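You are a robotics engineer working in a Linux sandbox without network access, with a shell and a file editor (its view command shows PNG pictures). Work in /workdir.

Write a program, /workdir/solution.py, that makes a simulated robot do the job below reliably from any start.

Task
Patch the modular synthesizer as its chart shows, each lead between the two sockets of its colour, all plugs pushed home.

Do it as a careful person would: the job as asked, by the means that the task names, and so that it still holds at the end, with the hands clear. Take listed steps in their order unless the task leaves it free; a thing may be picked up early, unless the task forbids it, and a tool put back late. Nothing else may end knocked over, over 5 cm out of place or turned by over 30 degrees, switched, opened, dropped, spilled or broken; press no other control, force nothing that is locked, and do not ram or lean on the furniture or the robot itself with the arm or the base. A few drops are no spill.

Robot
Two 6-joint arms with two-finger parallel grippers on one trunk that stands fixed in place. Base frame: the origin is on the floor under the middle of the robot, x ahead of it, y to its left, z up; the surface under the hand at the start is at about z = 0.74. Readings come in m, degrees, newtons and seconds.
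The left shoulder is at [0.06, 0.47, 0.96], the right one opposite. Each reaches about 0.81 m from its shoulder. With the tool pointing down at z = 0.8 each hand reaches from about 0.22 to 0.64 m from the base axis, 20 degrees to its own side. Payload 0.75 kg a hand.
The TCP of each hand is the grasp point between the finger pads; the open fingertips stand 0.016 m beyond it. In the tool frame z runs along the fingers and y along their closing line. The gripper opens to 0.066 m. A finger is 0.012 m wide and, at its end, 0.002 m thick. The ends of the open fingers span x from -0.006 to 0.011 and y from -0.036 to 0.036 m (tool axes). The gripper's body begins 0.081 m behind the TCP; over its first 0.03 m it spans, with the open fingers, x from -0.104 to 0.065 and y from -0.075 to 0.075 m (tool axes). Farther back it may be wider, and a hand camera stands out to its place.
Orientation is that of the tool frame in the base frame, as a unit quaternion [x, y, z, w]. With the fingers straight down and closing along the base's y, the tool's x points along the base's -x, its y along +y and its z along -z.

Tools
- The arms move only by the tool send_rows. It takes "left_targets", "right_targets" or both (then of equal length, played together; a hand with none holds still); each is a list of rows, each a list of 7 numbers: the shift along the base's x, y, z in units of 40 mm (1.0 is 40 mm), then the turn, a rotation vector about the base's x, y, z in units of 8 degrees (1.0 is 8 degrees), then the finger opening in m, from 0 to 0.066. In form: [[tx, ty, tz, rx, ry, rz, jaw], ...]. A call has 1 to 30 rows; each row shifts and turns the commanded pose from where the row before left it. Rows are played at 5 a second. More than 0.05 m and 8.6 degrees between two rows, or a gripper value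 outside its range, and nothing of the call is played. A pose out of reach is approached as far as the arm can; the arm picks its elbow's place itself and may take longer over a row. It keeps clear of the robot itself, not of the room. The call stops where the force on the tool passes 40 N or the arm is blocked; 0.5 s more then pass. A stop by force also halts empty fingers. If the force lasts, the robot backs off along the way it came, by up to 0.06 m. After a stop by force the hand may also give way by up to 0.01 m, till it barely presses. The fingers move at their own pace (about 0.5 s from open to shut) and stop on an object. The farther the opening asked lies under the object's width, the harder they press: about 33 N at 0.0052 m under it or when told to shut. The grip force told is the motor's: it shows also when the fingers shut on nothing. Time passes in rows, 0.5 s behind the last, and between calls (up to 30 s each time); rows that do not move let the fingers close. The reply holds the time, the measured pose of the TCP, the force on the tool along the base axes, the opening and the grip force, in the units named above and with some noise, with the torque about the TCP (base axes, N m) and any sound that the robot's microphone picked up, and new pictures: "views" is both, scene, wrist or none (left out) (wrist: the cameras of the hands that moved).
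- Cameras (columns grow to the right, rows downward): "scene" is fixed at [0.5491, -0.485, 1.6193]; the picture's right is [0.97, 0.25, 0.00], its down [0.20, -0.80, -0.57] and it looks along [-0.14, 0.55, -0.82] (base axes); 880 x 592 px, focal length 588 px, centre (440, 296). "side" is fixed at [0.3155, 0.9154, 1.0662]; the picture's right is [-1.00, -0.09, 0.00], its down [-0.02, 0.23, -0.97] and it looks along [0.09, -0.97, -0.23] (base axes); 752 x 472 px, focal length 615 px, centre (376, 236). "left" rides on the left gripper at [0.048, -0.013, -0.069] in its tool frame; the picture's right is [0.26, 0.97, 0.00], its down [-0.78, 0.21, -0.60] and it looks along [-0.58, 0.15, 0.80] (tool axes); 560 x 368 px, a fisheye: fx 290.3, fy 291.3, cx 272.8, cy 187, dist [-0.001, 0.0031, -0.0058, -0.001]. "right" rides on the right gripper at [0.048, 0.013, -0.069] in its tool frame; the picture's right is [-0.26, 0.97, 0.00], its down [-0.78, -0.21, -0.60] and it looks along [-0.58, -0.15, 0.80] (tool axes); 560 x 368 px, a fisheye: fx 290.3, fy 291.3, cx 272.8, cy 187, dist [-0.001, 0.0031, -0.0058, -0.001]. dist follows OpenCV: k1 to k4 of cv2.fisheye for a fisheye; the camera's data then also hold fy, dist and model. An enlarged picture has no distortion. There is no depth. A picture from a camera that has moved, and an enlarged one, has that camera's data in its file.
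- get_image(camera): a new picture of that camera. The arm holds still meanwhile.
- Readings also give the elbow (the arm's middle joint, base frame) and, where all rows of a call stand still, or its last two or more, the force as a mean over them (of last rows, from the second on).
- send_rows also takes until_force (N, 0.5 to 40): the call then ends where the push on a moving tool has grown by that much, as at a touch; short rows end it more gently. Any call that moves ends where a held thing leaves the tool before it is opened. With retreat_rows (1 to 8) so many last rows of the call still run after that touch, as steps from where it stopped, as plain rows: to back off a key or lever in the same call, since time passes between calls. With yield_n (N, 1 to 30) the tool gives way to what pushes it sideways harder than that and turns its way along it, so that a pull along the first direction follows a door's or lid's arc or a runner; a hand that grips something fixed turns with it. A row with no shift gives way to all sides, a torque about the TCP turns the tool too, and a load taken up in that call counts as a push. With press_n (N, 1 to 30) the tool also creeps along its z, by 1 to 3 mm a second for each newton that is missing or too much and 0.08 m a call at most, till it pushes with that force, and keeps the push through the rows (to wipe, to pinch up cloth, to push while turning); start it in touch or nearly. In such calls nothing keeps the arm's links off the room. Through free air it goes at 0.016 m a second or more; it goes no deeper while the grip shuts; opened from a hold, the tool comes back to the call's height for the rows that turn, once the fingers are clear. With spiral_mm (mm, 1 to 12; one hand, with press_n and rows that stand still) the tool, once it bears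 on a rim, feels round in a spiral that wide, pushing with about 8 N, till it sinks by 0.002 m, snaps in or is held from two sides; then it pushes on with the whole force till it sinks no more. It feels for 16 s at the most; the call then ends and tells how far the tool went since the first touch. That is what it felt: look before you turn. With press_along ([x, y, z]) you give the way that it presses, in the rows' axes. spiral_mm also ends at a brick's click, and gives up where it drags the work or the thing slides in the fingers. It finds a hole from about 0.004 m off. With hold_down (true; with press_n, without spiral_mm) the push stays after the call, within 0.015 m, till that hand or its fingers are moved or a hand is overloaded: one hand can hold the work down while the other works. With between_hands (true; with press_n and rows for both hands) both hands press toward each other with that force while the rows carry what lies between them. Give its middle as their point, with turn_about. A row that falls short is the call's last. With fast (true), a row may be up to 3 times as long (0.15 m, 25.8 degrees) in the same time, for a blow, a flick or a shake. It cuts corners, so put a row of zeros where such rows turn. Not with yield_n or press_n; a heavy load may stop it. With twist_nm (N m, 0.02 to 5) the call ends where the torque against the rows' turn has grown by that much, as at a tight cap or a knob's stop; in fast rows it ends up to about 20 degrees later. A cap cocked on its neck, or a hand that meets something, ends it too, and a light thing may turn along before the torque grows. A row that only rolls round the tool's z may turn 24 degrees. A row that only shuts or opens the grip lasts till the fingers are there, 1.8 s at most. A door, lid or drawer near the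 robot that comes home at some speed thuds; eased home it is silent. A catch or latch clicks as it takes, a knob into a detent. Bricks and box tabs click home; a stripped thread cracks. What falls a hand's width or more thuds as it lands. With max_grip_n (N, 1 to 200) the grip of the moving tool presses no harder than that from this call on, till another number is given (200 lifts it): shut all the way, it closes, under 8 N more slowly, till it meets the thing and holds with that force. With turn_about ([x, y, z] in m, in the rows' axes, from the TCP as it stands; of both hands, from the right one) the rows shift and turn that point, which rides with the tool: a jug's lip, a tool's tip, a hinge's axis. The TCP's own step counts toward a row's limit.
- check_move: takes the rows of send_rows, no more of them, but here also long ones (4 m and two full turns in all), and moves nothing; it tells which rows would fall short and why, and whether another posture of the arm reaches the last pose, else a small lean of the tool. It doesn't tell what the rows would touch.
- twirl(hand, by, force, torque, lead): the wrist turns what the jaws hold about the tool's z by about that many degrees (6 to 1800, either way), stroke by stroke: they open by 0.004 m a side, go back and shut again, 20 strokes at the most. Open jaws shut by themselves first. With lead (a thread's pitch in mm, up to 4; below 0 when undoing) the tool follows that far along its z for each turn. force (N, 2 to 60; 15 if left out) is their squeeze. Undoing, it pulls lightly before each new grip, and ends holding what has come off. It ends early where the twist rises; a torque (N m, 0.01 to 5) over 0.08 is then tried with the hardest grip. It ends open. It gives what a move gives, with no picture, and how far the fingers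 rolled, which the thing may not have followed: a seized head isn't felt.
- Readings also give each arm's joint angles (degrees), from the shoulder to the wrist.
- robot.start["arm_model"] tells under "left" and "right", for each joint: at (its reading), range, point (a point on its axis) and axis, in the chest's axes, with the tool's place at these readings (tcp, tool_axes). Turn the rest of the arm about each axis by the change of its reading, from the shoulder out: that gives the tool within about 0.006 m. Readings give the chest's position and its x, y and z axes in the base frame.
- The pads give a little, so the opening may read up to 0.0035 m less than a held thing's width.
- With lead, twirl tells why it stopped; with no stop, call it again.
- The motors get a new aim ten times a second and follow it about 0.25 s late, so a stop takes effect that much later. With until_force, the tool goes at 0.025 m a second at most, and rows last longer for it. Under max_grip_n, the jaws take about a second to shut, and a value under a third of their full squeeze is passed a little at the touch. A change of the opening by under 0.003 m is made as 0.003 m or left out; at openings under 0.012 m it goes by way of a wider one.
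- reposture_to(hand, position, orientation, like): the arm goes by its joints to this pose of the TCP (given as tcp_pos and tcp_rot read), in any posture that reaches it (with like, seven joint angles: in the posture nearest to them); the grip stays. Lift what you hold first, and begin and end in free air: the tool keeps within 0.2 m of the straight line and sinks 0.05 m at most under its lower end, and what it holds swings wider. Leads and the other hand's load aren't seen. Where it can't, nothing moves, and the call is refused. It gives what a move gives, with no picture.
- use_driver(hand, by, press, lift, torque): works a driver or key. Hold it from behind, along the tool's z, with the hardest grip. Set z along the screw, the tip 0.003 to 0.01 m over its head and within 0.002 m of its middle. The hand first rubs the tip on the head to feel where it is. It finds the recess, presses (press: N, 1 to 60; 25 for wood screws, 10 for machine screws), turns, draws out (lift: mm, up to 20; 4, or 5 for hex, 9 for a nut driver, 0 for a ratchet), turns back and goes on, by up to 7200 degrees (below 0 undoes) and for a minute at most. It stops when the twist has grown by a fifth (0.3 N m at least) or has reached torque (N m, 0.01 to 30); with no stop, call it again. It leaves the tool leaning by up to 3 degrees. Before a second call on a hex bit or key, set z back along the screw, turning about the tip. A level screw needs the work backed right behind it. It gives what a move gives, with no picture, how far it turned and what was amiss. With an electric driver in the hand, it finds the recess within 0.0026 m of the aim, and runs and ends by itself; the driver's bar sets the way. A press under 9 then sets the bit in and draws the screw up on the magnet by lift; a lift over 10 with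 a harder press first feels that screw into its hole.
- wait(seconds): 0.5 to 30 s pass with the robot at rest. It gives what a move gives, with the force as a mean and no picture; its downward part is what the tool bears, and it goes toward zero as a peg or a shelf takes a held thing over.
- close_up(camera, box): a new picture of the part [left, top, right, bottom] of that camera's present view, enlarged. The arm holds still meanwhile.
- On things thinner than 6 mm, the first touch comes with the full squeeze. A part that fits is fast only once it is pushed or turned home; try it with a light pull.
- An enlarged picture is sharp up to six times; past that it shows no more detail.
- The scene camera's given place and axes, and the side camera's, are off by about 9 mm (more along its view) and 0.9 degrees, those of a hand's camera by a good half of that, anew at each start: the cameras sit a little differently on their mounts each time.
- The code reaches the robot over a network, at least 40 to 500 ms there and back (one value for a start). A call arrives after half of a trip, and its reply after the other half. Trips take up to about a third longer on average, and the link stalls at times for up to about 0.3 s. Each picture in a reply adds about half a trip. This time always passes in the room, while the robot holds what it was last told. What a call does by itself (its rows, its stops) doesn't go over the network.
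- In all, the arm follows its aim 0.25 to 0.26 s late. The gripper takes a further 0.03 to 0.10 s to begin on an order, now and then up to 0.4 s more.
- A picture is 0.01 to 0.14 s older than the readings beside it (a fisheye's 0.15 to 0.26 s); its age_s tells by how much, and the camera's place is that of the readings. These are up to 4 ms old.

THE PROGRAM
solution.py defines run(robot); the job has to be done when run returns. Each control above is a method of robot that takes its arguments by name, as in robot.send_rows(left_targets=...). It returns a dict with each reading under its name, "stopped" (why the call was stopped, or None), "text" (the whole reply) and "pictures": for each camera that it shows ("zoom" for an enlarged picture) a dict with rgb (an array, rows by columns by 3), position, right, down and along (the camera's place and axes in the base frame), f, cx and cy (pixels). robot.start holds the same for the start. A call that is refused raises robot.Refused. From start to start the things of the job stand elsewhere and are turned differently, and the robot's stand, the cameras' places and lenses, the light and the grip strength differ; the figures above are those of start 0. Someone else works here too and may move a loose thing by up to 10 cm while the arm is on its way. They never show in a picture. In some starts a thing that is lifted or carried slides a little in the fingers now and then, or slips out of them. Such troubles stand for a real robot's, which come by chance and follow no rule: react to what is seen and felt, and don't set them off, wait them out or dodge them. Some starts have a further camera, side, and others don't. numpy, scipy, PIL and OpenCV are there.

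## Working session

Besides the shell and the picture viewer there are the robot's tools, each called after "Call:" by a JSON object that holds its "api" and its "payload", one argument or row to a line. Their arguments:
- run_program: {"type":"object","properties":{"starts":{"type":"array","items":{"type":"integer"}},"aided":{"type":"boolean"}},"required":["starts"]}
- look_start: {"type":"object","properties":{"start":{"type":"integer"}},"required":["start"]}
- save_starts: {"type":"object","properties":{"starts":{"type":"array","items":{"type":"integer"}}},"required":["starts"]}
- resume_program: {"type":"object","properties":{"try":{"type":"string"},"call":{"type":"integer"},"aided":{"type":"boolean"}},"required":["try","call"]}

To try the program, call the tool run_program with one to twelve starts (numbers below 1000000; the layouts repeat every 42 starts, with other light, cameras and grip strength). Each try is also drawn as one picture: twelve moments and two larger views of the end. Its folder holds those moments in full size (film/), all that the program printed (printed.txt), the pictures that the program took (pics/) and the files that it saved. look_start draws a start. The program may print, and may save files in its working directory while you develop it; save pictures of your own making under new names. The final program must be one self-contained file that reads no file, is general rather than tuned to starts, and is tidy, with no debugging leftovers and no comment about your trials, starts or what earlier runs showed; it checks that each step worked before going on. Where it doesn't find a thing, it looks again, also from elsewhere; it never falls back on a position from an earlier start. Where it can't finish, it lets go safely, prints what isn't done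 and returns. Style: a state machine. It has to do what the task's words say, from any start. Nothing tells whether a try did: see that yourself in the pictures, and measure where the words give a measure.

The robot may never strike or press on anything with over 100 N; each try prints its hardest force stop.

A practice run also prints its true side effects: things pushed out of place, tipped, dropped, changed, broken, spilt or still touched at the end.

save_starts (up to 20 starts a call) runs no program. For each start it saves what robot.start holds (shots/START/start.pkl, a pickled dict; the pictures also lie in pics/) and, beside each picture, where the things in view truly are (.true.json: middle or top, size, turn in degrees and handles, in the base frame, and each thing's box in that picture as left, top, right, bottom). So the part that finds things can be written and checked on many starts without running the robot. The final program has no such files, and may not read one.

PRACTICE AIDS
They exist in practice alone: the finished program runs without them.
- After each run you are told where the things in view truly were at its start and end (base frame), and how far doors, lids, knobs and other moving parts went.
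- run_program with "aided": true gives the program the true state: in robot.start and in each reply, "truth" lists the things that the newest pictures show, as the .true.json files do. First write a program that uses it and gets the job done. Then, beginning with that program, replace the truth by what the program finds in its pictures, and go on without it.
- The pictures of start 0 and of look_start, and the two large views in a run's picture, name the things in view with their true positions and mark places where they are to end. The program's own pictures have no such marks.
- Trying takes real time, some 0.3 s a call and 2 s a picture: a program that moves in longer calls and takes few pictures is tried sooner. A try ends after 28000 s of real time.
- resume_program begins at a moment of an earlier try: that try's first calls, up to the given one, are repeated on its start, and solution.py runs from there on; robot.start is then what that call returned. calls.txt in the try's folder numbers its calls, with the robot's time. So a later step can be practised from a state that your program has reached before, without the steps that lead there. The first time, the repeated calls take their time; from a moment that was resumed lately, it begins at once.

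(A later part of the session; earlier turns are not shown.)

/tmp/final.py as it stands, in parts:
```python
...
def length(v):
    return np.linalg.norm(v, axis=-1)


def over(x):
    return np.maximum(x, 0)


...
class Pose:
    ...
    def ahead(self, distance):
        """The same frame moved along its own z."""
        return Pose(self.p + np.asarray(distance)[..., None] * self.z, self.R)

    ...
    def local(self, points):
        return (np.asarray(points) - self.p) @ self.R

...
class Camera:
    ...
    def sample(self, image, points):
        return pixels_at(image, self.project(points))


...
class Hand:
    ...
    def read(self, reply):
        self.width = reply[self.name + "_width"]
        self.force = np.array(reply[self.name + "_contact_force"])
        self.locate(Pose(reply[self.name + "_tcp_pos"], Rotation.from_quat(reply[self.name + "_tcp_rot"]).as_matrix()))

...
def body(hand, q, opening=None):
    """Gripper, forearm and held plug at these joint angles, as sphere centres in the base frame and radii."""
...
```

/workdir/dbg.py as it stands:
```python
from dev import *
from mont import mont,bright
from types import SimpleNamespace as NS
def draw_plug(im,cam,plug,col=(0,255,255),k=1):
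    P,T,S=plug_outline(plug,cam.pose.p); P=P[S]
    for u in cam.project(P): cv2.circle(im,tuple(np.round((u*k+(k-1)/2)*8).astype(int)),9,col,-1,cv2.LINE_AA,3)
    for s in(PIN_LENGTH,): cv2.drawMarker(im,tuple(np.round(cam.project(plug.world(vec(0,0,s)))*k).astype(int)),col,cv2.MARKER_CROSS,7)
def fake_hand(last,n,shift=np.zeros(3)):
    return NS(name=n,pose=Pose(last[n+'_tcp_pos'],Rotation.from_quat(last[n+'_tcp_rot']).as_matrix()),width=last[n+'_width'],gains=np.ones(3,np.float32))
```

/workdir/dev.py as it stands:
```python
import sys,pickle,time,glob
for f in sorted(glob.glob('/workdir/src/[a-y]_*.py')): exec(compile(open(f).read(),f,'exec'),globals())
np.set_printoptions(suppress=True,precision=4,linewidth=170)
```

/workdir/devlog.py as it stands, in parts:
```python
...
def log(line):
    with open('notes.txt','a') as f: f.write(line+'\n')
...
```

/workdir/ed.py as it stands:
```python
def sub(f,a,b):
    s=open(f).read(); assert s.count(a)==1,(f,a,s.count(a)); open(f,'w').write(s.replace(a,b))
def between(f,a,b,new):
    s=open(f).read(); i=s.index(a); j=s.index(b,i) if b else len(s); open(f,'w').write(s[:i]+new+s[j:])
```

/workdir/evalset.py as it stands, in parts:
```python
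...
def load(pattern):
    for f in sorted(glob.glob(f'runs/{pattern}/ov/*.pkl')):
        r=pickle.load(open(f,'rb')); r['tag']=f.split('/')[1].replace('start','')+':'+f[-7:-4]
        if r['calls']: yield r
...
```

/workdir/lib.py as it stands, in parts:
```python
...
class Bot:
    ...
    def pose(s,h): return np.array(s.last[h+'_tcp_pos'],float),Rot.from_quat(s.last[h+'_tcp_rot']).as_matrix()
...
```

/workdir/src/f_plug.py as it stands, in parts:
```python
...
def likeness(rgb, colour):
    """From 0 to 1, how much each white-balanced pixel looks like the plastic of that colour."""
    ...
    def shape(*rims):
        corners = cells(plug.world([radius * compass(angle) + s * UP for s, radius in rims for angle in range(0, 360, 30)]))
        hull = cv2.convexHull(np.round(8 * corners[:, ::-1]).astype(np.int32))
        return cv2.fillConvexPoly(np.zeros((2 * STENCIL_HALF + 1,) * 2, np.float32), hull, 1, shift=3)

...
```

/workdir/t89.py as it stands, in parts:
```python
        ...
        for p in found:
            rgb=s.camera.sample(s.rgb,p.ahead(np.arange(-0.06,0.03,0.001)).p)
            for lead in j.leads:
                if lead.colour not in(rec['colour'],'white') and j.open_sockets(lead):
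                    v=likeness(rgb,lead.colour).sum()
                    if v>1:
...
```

View /workdir/v/m.png

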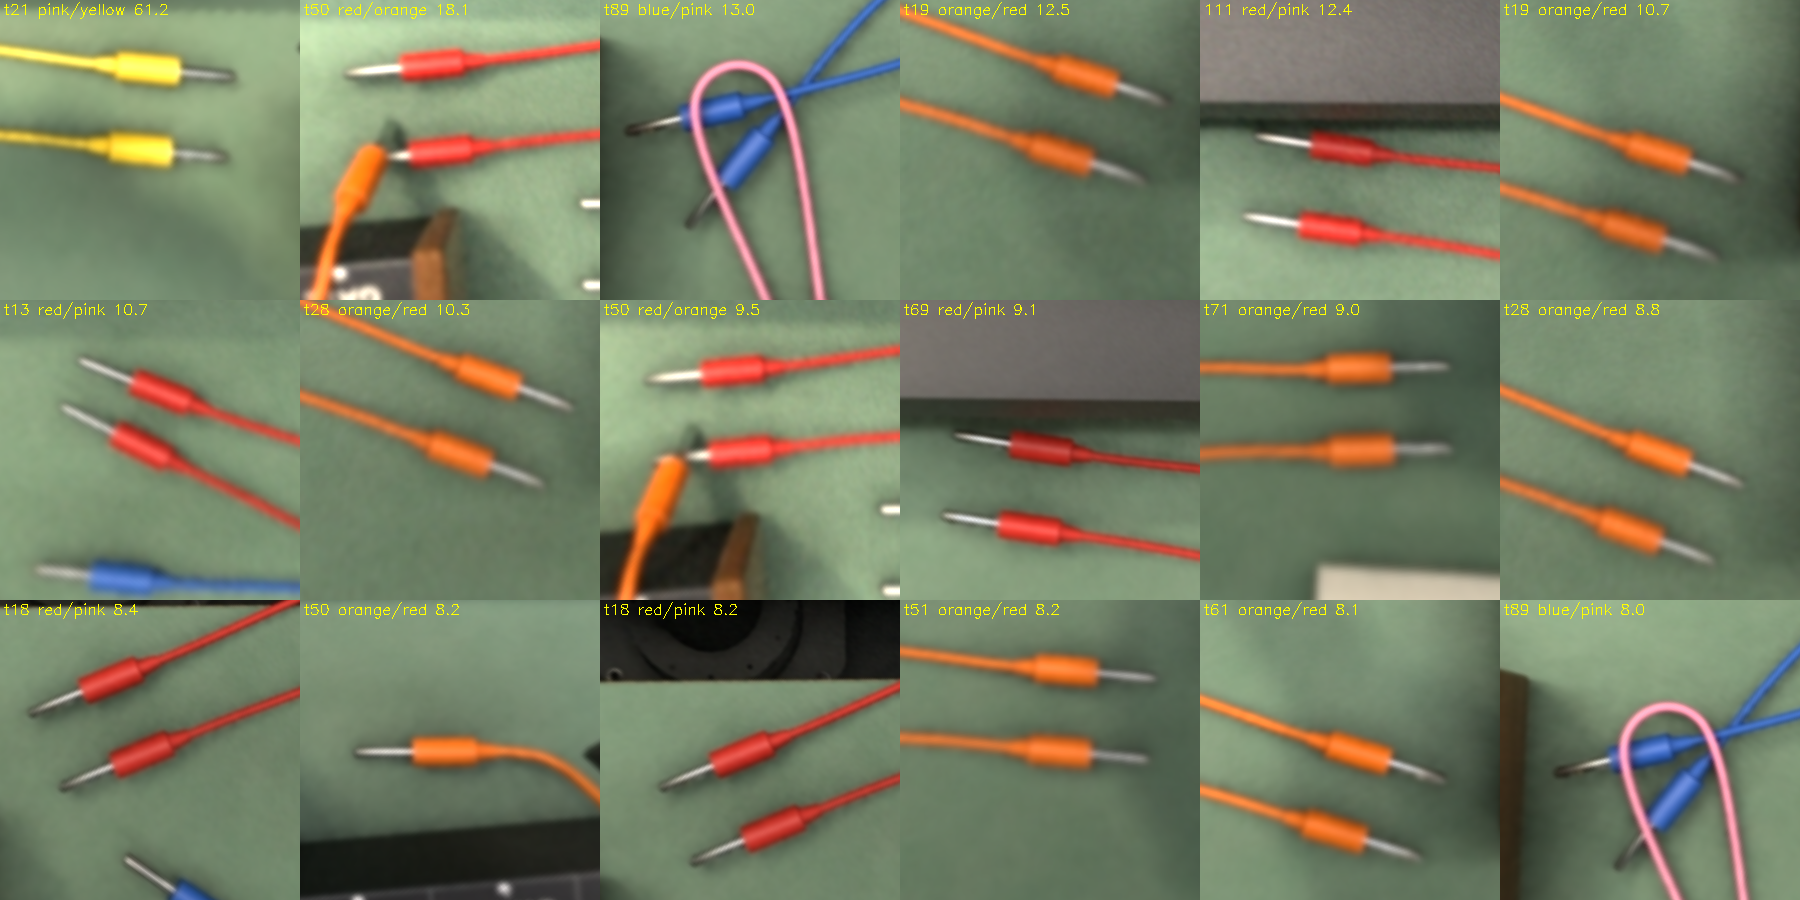

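```bash
cd /workdir; python3 - <<'EOF'
from ed import *
sub('t89.py',"rgb=s.camera.sample(s.rgb,p.ahead(np.arange(-0.06,0.03,0.001)).p)","rgb=s.camera.sample(s.rgb,p.ahead(np.arange(-0.06,0.03,0.001)).p+vec(-0.01,0,0.01)[:,None,None]*np.cross(UP,p.z))")
sub('t89.py',"v=likeness(rgb,lead.colour).sum()","v=over(likeness(rgb,lead.colour)-likeness(rgb,rec['colour'])).sum(1).min()")
sub('t89.py',"if v>1:","if v>0.5:")
EOF
python3 t89.py
```

```text
538 6
13.0 046_start89 202 blue pink
8.0 046_start89 202 blue pink
4.9 033_start16 104 white purple
4.7 033_start16 104 white purple
1.0 038_start47 185 orange blue
0.5 032_start17 334 red yellow
```

```bash
cd /workdir; sed -i "s/not in(rec\['colour'\],'white')/!=rec['colour']/" t89.py; python3 t89.py; grep -n -B12 -A14 '!!' runs/046_start111/notes.txt | cut -c1-160; grep -h "blocked" runs/*/notes.txt | cut -c1-120 | head
```

```text
538 86
27.7 039_start57 60 pink white
26.2 038_start46 11 pink white
26.0 039_start60 14 purple white
25.6 032_start17 11 pink white
24.6 038_start46 11 pink white
21.5 038_start16 11 pink white
21.5 033_start16 11 pink white
21.4 046_start88 11 pink white
21.4 039_start57 60 pink white
20.0 039_start54 11 pink white
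19.6 046_start91 11 pink white
19.5 039_start54 11 pink white
17.4 039_start58 11 pink white
16.4 046_start96 11 pink white
16.4 032_start21 90 orange white
15.3 046_start88 11 pink white
15.0 038_start63 18 red white
14.7 046_start96 11 pink white
197-   110 tip [0.7 -0.4 -12.4] rings 0.5 panel [-1.4 -0.2 3.2]
198-   111 cord at pin 0.02
199-319 push_home red t=614 real=1458
200-   111 push 17 [-0.6 1.5 11.0] 0
201-   111 push 20 [-1.1 2.3 -1.2] 1
202-330 hand_over red t=633 real=1499
203-   113 held right [-15.3 0.1 10.9] 98.7 0.13 4.9
204-   113 pass 0.0 [263 100.0 925] [-0.73 -0.67 -0.13]
205-   114 seen off by [-0.9 2.1 0.6] -6.0
206-   115 take 20.0 [-16.1 7.4 -32.3] 0.75
207-   116 take 0.0 [-16.3 -1.9 -24.6] 0.76
208-   117 take 0.0 [-16.3 -5.2 -23.4] 0.78
209:!! 341 hand_over: stopped in row 4 (left hand): the arm was blocked (hand on the other arm); the commanded pose is now the measured one
210-343 recover red t=656 real=1570
211-345 hand_over red t=659 real=1578
212-   119 held right [-15.3 0.2 12.0] 96.3 0.01 4.9
213-   119 pass 0.0 [266 14.1 966] [-0.66 -0.61 -0.44]
214-   120 seen off by [-3.4 -1.7 5.5] -23.0
215-   120 pass 0.0 [286 176 955] [-0.93 0.01 -0.37]
216-   121 seen off by [-1.0 2.4 2.0] -0.2
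217-   122 take 20.0 [4.2 0.7 -22.4] 0.86
218-   123 take 0.0 [-2.4 -0.6 1.1] 0.87
219-   124 take 0.0 [-0.9 2.0 -0.8] 0.84
220-   124 width 12.8
221-   125 held left [12.2 -0.0 25.8] 24.0 0.72 12.5
222-361 insert red t=691 real=1661
223-   125 insert (1, 1) 0.0 heading -30.8 [125 156 139] aside [-11.6 -3.1 0.0]
!! 72 catch: stopped in row 9 (right hand): the arm was blocked; the commanded pose is now the measured one
!! 341 hand_over: stopped in row 4 (left hand): the arm was blocked (hand on the other arm); the commanded pose is now t
```

```bash
cd /workdir; python3 pics.py 3 530 046_111:ov:113-117 046_111:pk:118; python3 calls.py 046_start111 331 345 both | cut -c1-260; sed -n 1,48p src/b_arm.py
```

```text
7
332 send_rows 642.6 {'r': 22, 'l': 22}    []
     l [0.2954, 0.239, 0.8557] [30, 14, 0, 117, 27, 62, 22] [0.7, -1.4, 3.0] 0.0287
     r [0.4743, -0.0366, 1.0041] [43, 33, 0, 57, 12, 65, -10] [-1.0, -1.3, -6.5] 0.0049
333 send_rows 647.7 {'r': 22, 'l': 22}    []
     l [0.3207, 0.1526, 0.9575] [26, 22, 0, 101, 58, 86, 40] [-11.3, 4.3, -1.1] 0.0284
     r [0.2632, 0.088, 0.9378] [66, 32, 0, 71, 18, 51, 17] [1.7, -0.1, 5.2] 0.0049
335 send_rows 649.8 {'l': 4}    []
     l [0.3213, 0.1329, 0.9547] [30, 24, 0, 95, 53, 85, 43] [-6.1, 9.2, 3.6] 0.0281
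     r [0.2583, 0.0871, 0.9311] [66, 33, 0, 72, 18, 51, 18] [0.4, -2.8, 1.0] 0.0049
337 send_rows 652.1 {'l': 5}    []
     l [0.3092, 0.1176, 0.9458] [36, 24, 0, 91, 44, 84, 47] [-2.6, 12.9, 5.3] 0.0284
     r [0.2483, 0.0869, 0.9235] [67, 33, 0, 72, 18, 51, 19] [-3.3, -6.2, -0.5] 0.0052
339 send_rows 654.1 {'l': 4}    []
     l [0.303, 0.1171, 0.9445] [36, 22, 0, 94, 45, 81, 47] [20.0, 10.9, 5.3] 0.0287
     r [0.2422, 0.0884, 0.9225] [67, 33, 0, 72, 18, 51, 20] [-8.2, -11.1, -2.8] 0.0049
341 send_rows 656.0 {'l': 4} stopped in row 4 (left hand): the arm was blocked    [('stops so far', 1)]
     l [0.2986, 0.1198, 0.942] [36, 22, 0, 95, 45, 80, 47] [1.5, 0.4, -0.1] 0.0287
     r [0.2361, 0.0888, 0.9208] [68, 33, 0, 72, 18, 51, 20] [1.6, 2.2, 0.5] 0.0049
344 send_rows 657.9 {'l': 1}    [('stops so far', 1)]
     l [0.2987, 0.1198, 0.9421] [36, 22, 0, 95, 45, 80, 47] [-0.8, 0.8, -0.3] 0.0258
     r [0.236, 0.0887, 0.9206] [68, 33, 0, 72, 18, 51, 20] [1.0, 2.7, 0.5] 0.0049
345 send_rows 659.4 {'l': 4}    [('stops so far', 1)]
     l [0.3134, 0.1326, 0.9627] [34, 21, 0, 92, 44, 85, 48] [0.8, -0.6, -7.7] 0.0258
     r [0.2349, 0.0889, 0.9205] [68, 33, 0, 72, 18, 51, 20] [1.1, 3.0, 0.7] 0.0049
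class Arm:
    """Closed-form kinematics of one arm, for single postures or arrays of them."""

    UPPER, OFFSET, FORE, HAND = 0.3, 0.0595, 0.3, 0.2
    REAL_JOINTS = [0, 1, 3, 4, 5, 6]

    def __init__(self, start, name):
        model = start["arm_model"][name]
        self.shoulder = np.array(model["point"][1]) + start["chest position"]
        self.low, self.high = np.radians(model["range"])[self.REAL_JOINTS].T
        self.low[2], self.low[4] = math.radians(25), math.radians(8)  # elbow and wrist stay bent to one side
        self.sign = -SIDE[name]

    def links(self, q):
        """The elbow, the wrist and the tool's pose at these joint angles."""
        q = np.moveaxis(q, -1, 0)
        upper = rot_z(self.sign * q[0]) @ rot_y(q[1])
        fore = upper @ rot_y(q[2])
        axes = fore @ rot_z(self.sign * q[3]) @ rot_y(q[4]) @ rot_z(self.sign * q[5])
        elbow = self.shoulder + upper @ vec(self.OFFSET, 0, self.UPPER)
        wrist = elbow + self.FORE * fore[..., 2]
        return elbow, wrist, Pose(wrist, axes).ahead(self.HAND)

    def forward(self, q):
        return self.links(q)[2]

    def posture(self, pose):
        """The joint angles for a pose. Out of reach, the elbow's angle goes on falling below its limit."""
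        reach = pose.ahead(-self.HAND).p - self.shoulder
        upper, distance = math.hypot(self.UPPER, self.OFFSET), length(reach)
        swing = np.arctan2(reach[..., 1], reach[..., 0])
        crank = math.atan2(self.OFFSET, self.UPPER)
        bend = np.arccos(np.clip((distance ** 2 - upper ** 2 - self.FORE ** 2) / (2 * upper * self.FORE), -1, 1))
        lift = (np.arctan2(length(reach[..., :2]), reach[..., 2]) - crank
                - np.arctan2(self.FORE * np.sin(bend), upper + self.FORE * np.cos(bend)))
        W = np.swapaxes(rot_z(swing) @ rot_y(lift + bend + crank), -1, -2) @ pose.R
        return np.stack([self.sign * swing, lift, bend + crank - 10 * over(distance - upper - self.FORE),
                         self.sign * np.arctan2(W[..., 1, 2], W[..., 0, 2]), np.arccos(np.clip(W[..., 2, 2], -1, 1)),
                         self.sign * np.arctan2(W[..., 2, 1], -W[..., 2, 0])], -1)

    def torques(self, q, point, force):
        """The joints' torques that put a force on a point that rides with the tool."""
        moved = self.forward(q + 1e-6 * np.eye(6)).spread(self.forward(q).local(point)[None])[:, 0]
        return (moved - point) @ force / 1e-6

    def strain(self, q, margin=14):
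        """By how many degrees the joints come nearer to their limits than the margin."""
        return over(margin - np.degrees(np.minimum(q - self.low, self.high - q))).sum(-1)
```

View /workdir/v/m.png

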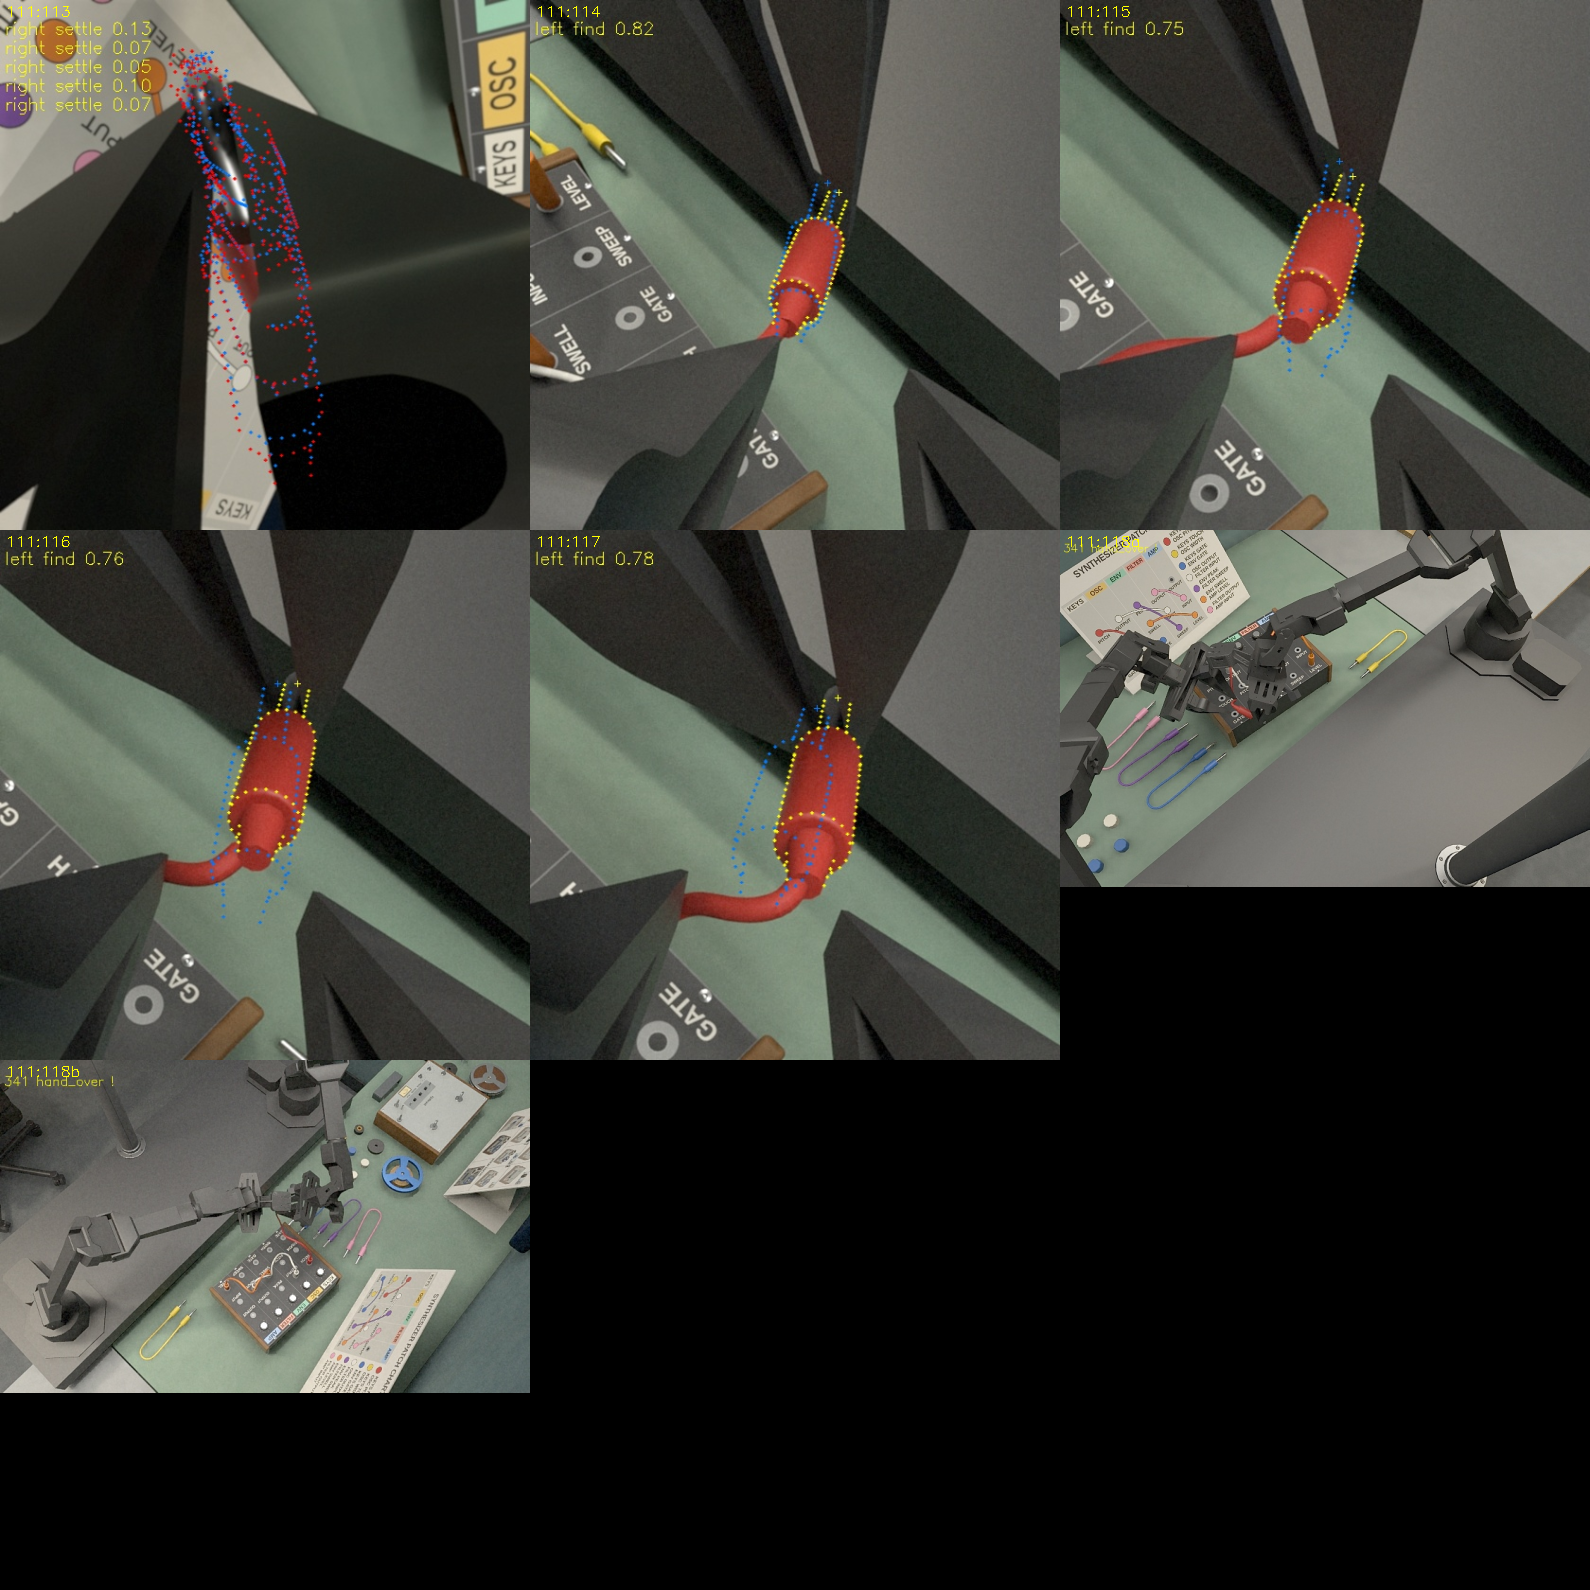

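```bash
cd /workdir; cat > t90.py <<'EOF'
import pickle,sys,glob
from devlog import *
class Refused(Exception): pass
d='runs/046_start111'; j=pickle.load(open(d+'/cp/330.pkl','rb'))[0]; log=pickle.load(open(d+'/log.pkl','rb'))
np.set_printoptions(precision=0,suppress=True)
for n,name,k,r in log:
    if n in(333,335,337,339):
        for h in j.hands: h.read(r)
        L,R=j.hands; a,b=body(L,L.q,L.width),body(R,R.q,R.width)
        D=length(a[0][:,None]-b[0])-a[1][:,None]-b[1]
        print(n)
        for f in np.argsort(D.ravel())[:4]:
            i,k=np.unravel_index(f,D.shape); print('  ',i,k,'gap %.0f'%(D[i,k]*1e3),'L sphere in L',L.pose.local(a[0][i])*1e3,'in R',R.pose.local(a[0][i])*1e3,'R sphere in R',R.pose.local(b[0][k])*1e3,'in L',L.pose.local(b[0][k])*1e3)
EOF
python3 t90.py; python3 - <<'EOF'
import cv2
a=cv2.imread('/workdir/runs/046_start111/pk/118a.jpg'); b=cv2.imread('/workdir/runs/046_start111/pk/118b.jpg'); print(a.shape,b.shape)
h,w=a.shape[:2]; A=a[int(.2*h):int(.65*h),int(.1*w):int(.55*w)]; h,w=b.shape[:2]; B=b[int(.2*h):int(.65*h),int(.33*w):int(.78*w)]
A=cv2.resize(A,(800,560),interpolation=cv2.INTER_CUBIC); B=cv2.resize(B,(800,560),interpolation=cv2.INTER_CUBIC)
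import numpy as np
cv2.imwrite('/workdir/v/m.png',(255*(np.hstack([A,B])/255.)**0.7).astype(np.uint8))
EOF
```

```text
333
   22 20 gap 55 L sphere in L [ 50. -13. -74.] in R [-143.   49.  -44.] R sphere in R [ -87.   -0. -117.] in L [102. -87. -22.]
   1 4 gap 64 L sphere in L [  3. -15.  12.] in R [-74.   5.  10.] R sphere in R [ 3.  7. -6.] in L [ 38. -13.  82.]
   1 5 gap 65 L sphere in L [  3. -15.  12.] in R [-74.   5.  10.] R sphere in R [ 3. -7. -6.] in L [ 32. -24.  85.]
   1 2 gap 65 L sphere in L [  3. -15.  12.] in R [-74.   5.  10.] R sphere in R [3. 5. 4.] in L [29. -9. 85.]
335
   22 20 gap 27 L sphere in L [ 50. -13. -74.] in R [-130.   35.  -65.] R sphere in R [ -87.   -0. -117.] in L [ 90. -70. -42.]
   11 20 gap 46 L sphere in L [  3. -29. -59.] in R [-134.   -5.  -32.] R sphere in R [ -87.   -0. -117.] in L [ 90. -70. -42.]
   9 20 gap 51 L sphere in L [  3. -25. -38.] in R [-115.   -6.  -24.] R sphere in R [ -87.   -0. -117.] in L [ 90. -70. -42.]
   12 20 gap 52 L sphere in L [   0.  -54. -100.] in R [-174.  -18.  -56.] R sphere in R [ -87.   -0. -117.] in L [ 90. -70. -42.]
337
   22 20 gap -2 L sphere in L [ 50. -13. -74.] in R [-105.   25.  -82.] R sphere in R [ -87.   -0. -117.] in L [ 71. -54. -70.]
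   12 20 gap 21 L sphere in L [   0.  -54. -100.] in R [-149.  -29.  -83.] R sphere in R [ -87.   -0. -117.] in L [ 71. -54. -70.]
   11 20 gap 22 L sphere in L [  3. -29. -59.] in R [-116.  -15.  -51.] R sphere in R [ -87.   -0. -117.] in L [ 71. -54. -70.]
   13 20 gap 26 L sphere in L [  -0.  -27. -100.] in R [-152.   -6.  -68.] R sphere in R [ -87.   -0. -117.] in L [ 71. -54. -70.]
339
   22 20 gap -3 L sphere in L [ 50. -13. -74.] in R [-104.   25.  -83.] R sphere in R [ -87.    0. -117.] in L [ 70. -54. -70.]
   12 20 gap 20 L sphere in L [   0.  -54. -100.] in R [-149.  -29.  -83.] R sphere in R [ -87.    0. -117.] in L [ 70. -54. -70.]
   11 20 gap 22 L sphere in L [  3. -29. -59.] in R [-115.  -16.  -52.] R sphere in R [ -87.    0. -117.] in L [ 70. -54. -70.]
   13 20 gap 25 L sphere in L [  -0.  -27. -100.] in R [-151.   -6.  -68.] R sphere in R [ -87.    0. -117.] in L [ 70. -54. -70.]
(592, 880, 3) (472, 752, 3)
```

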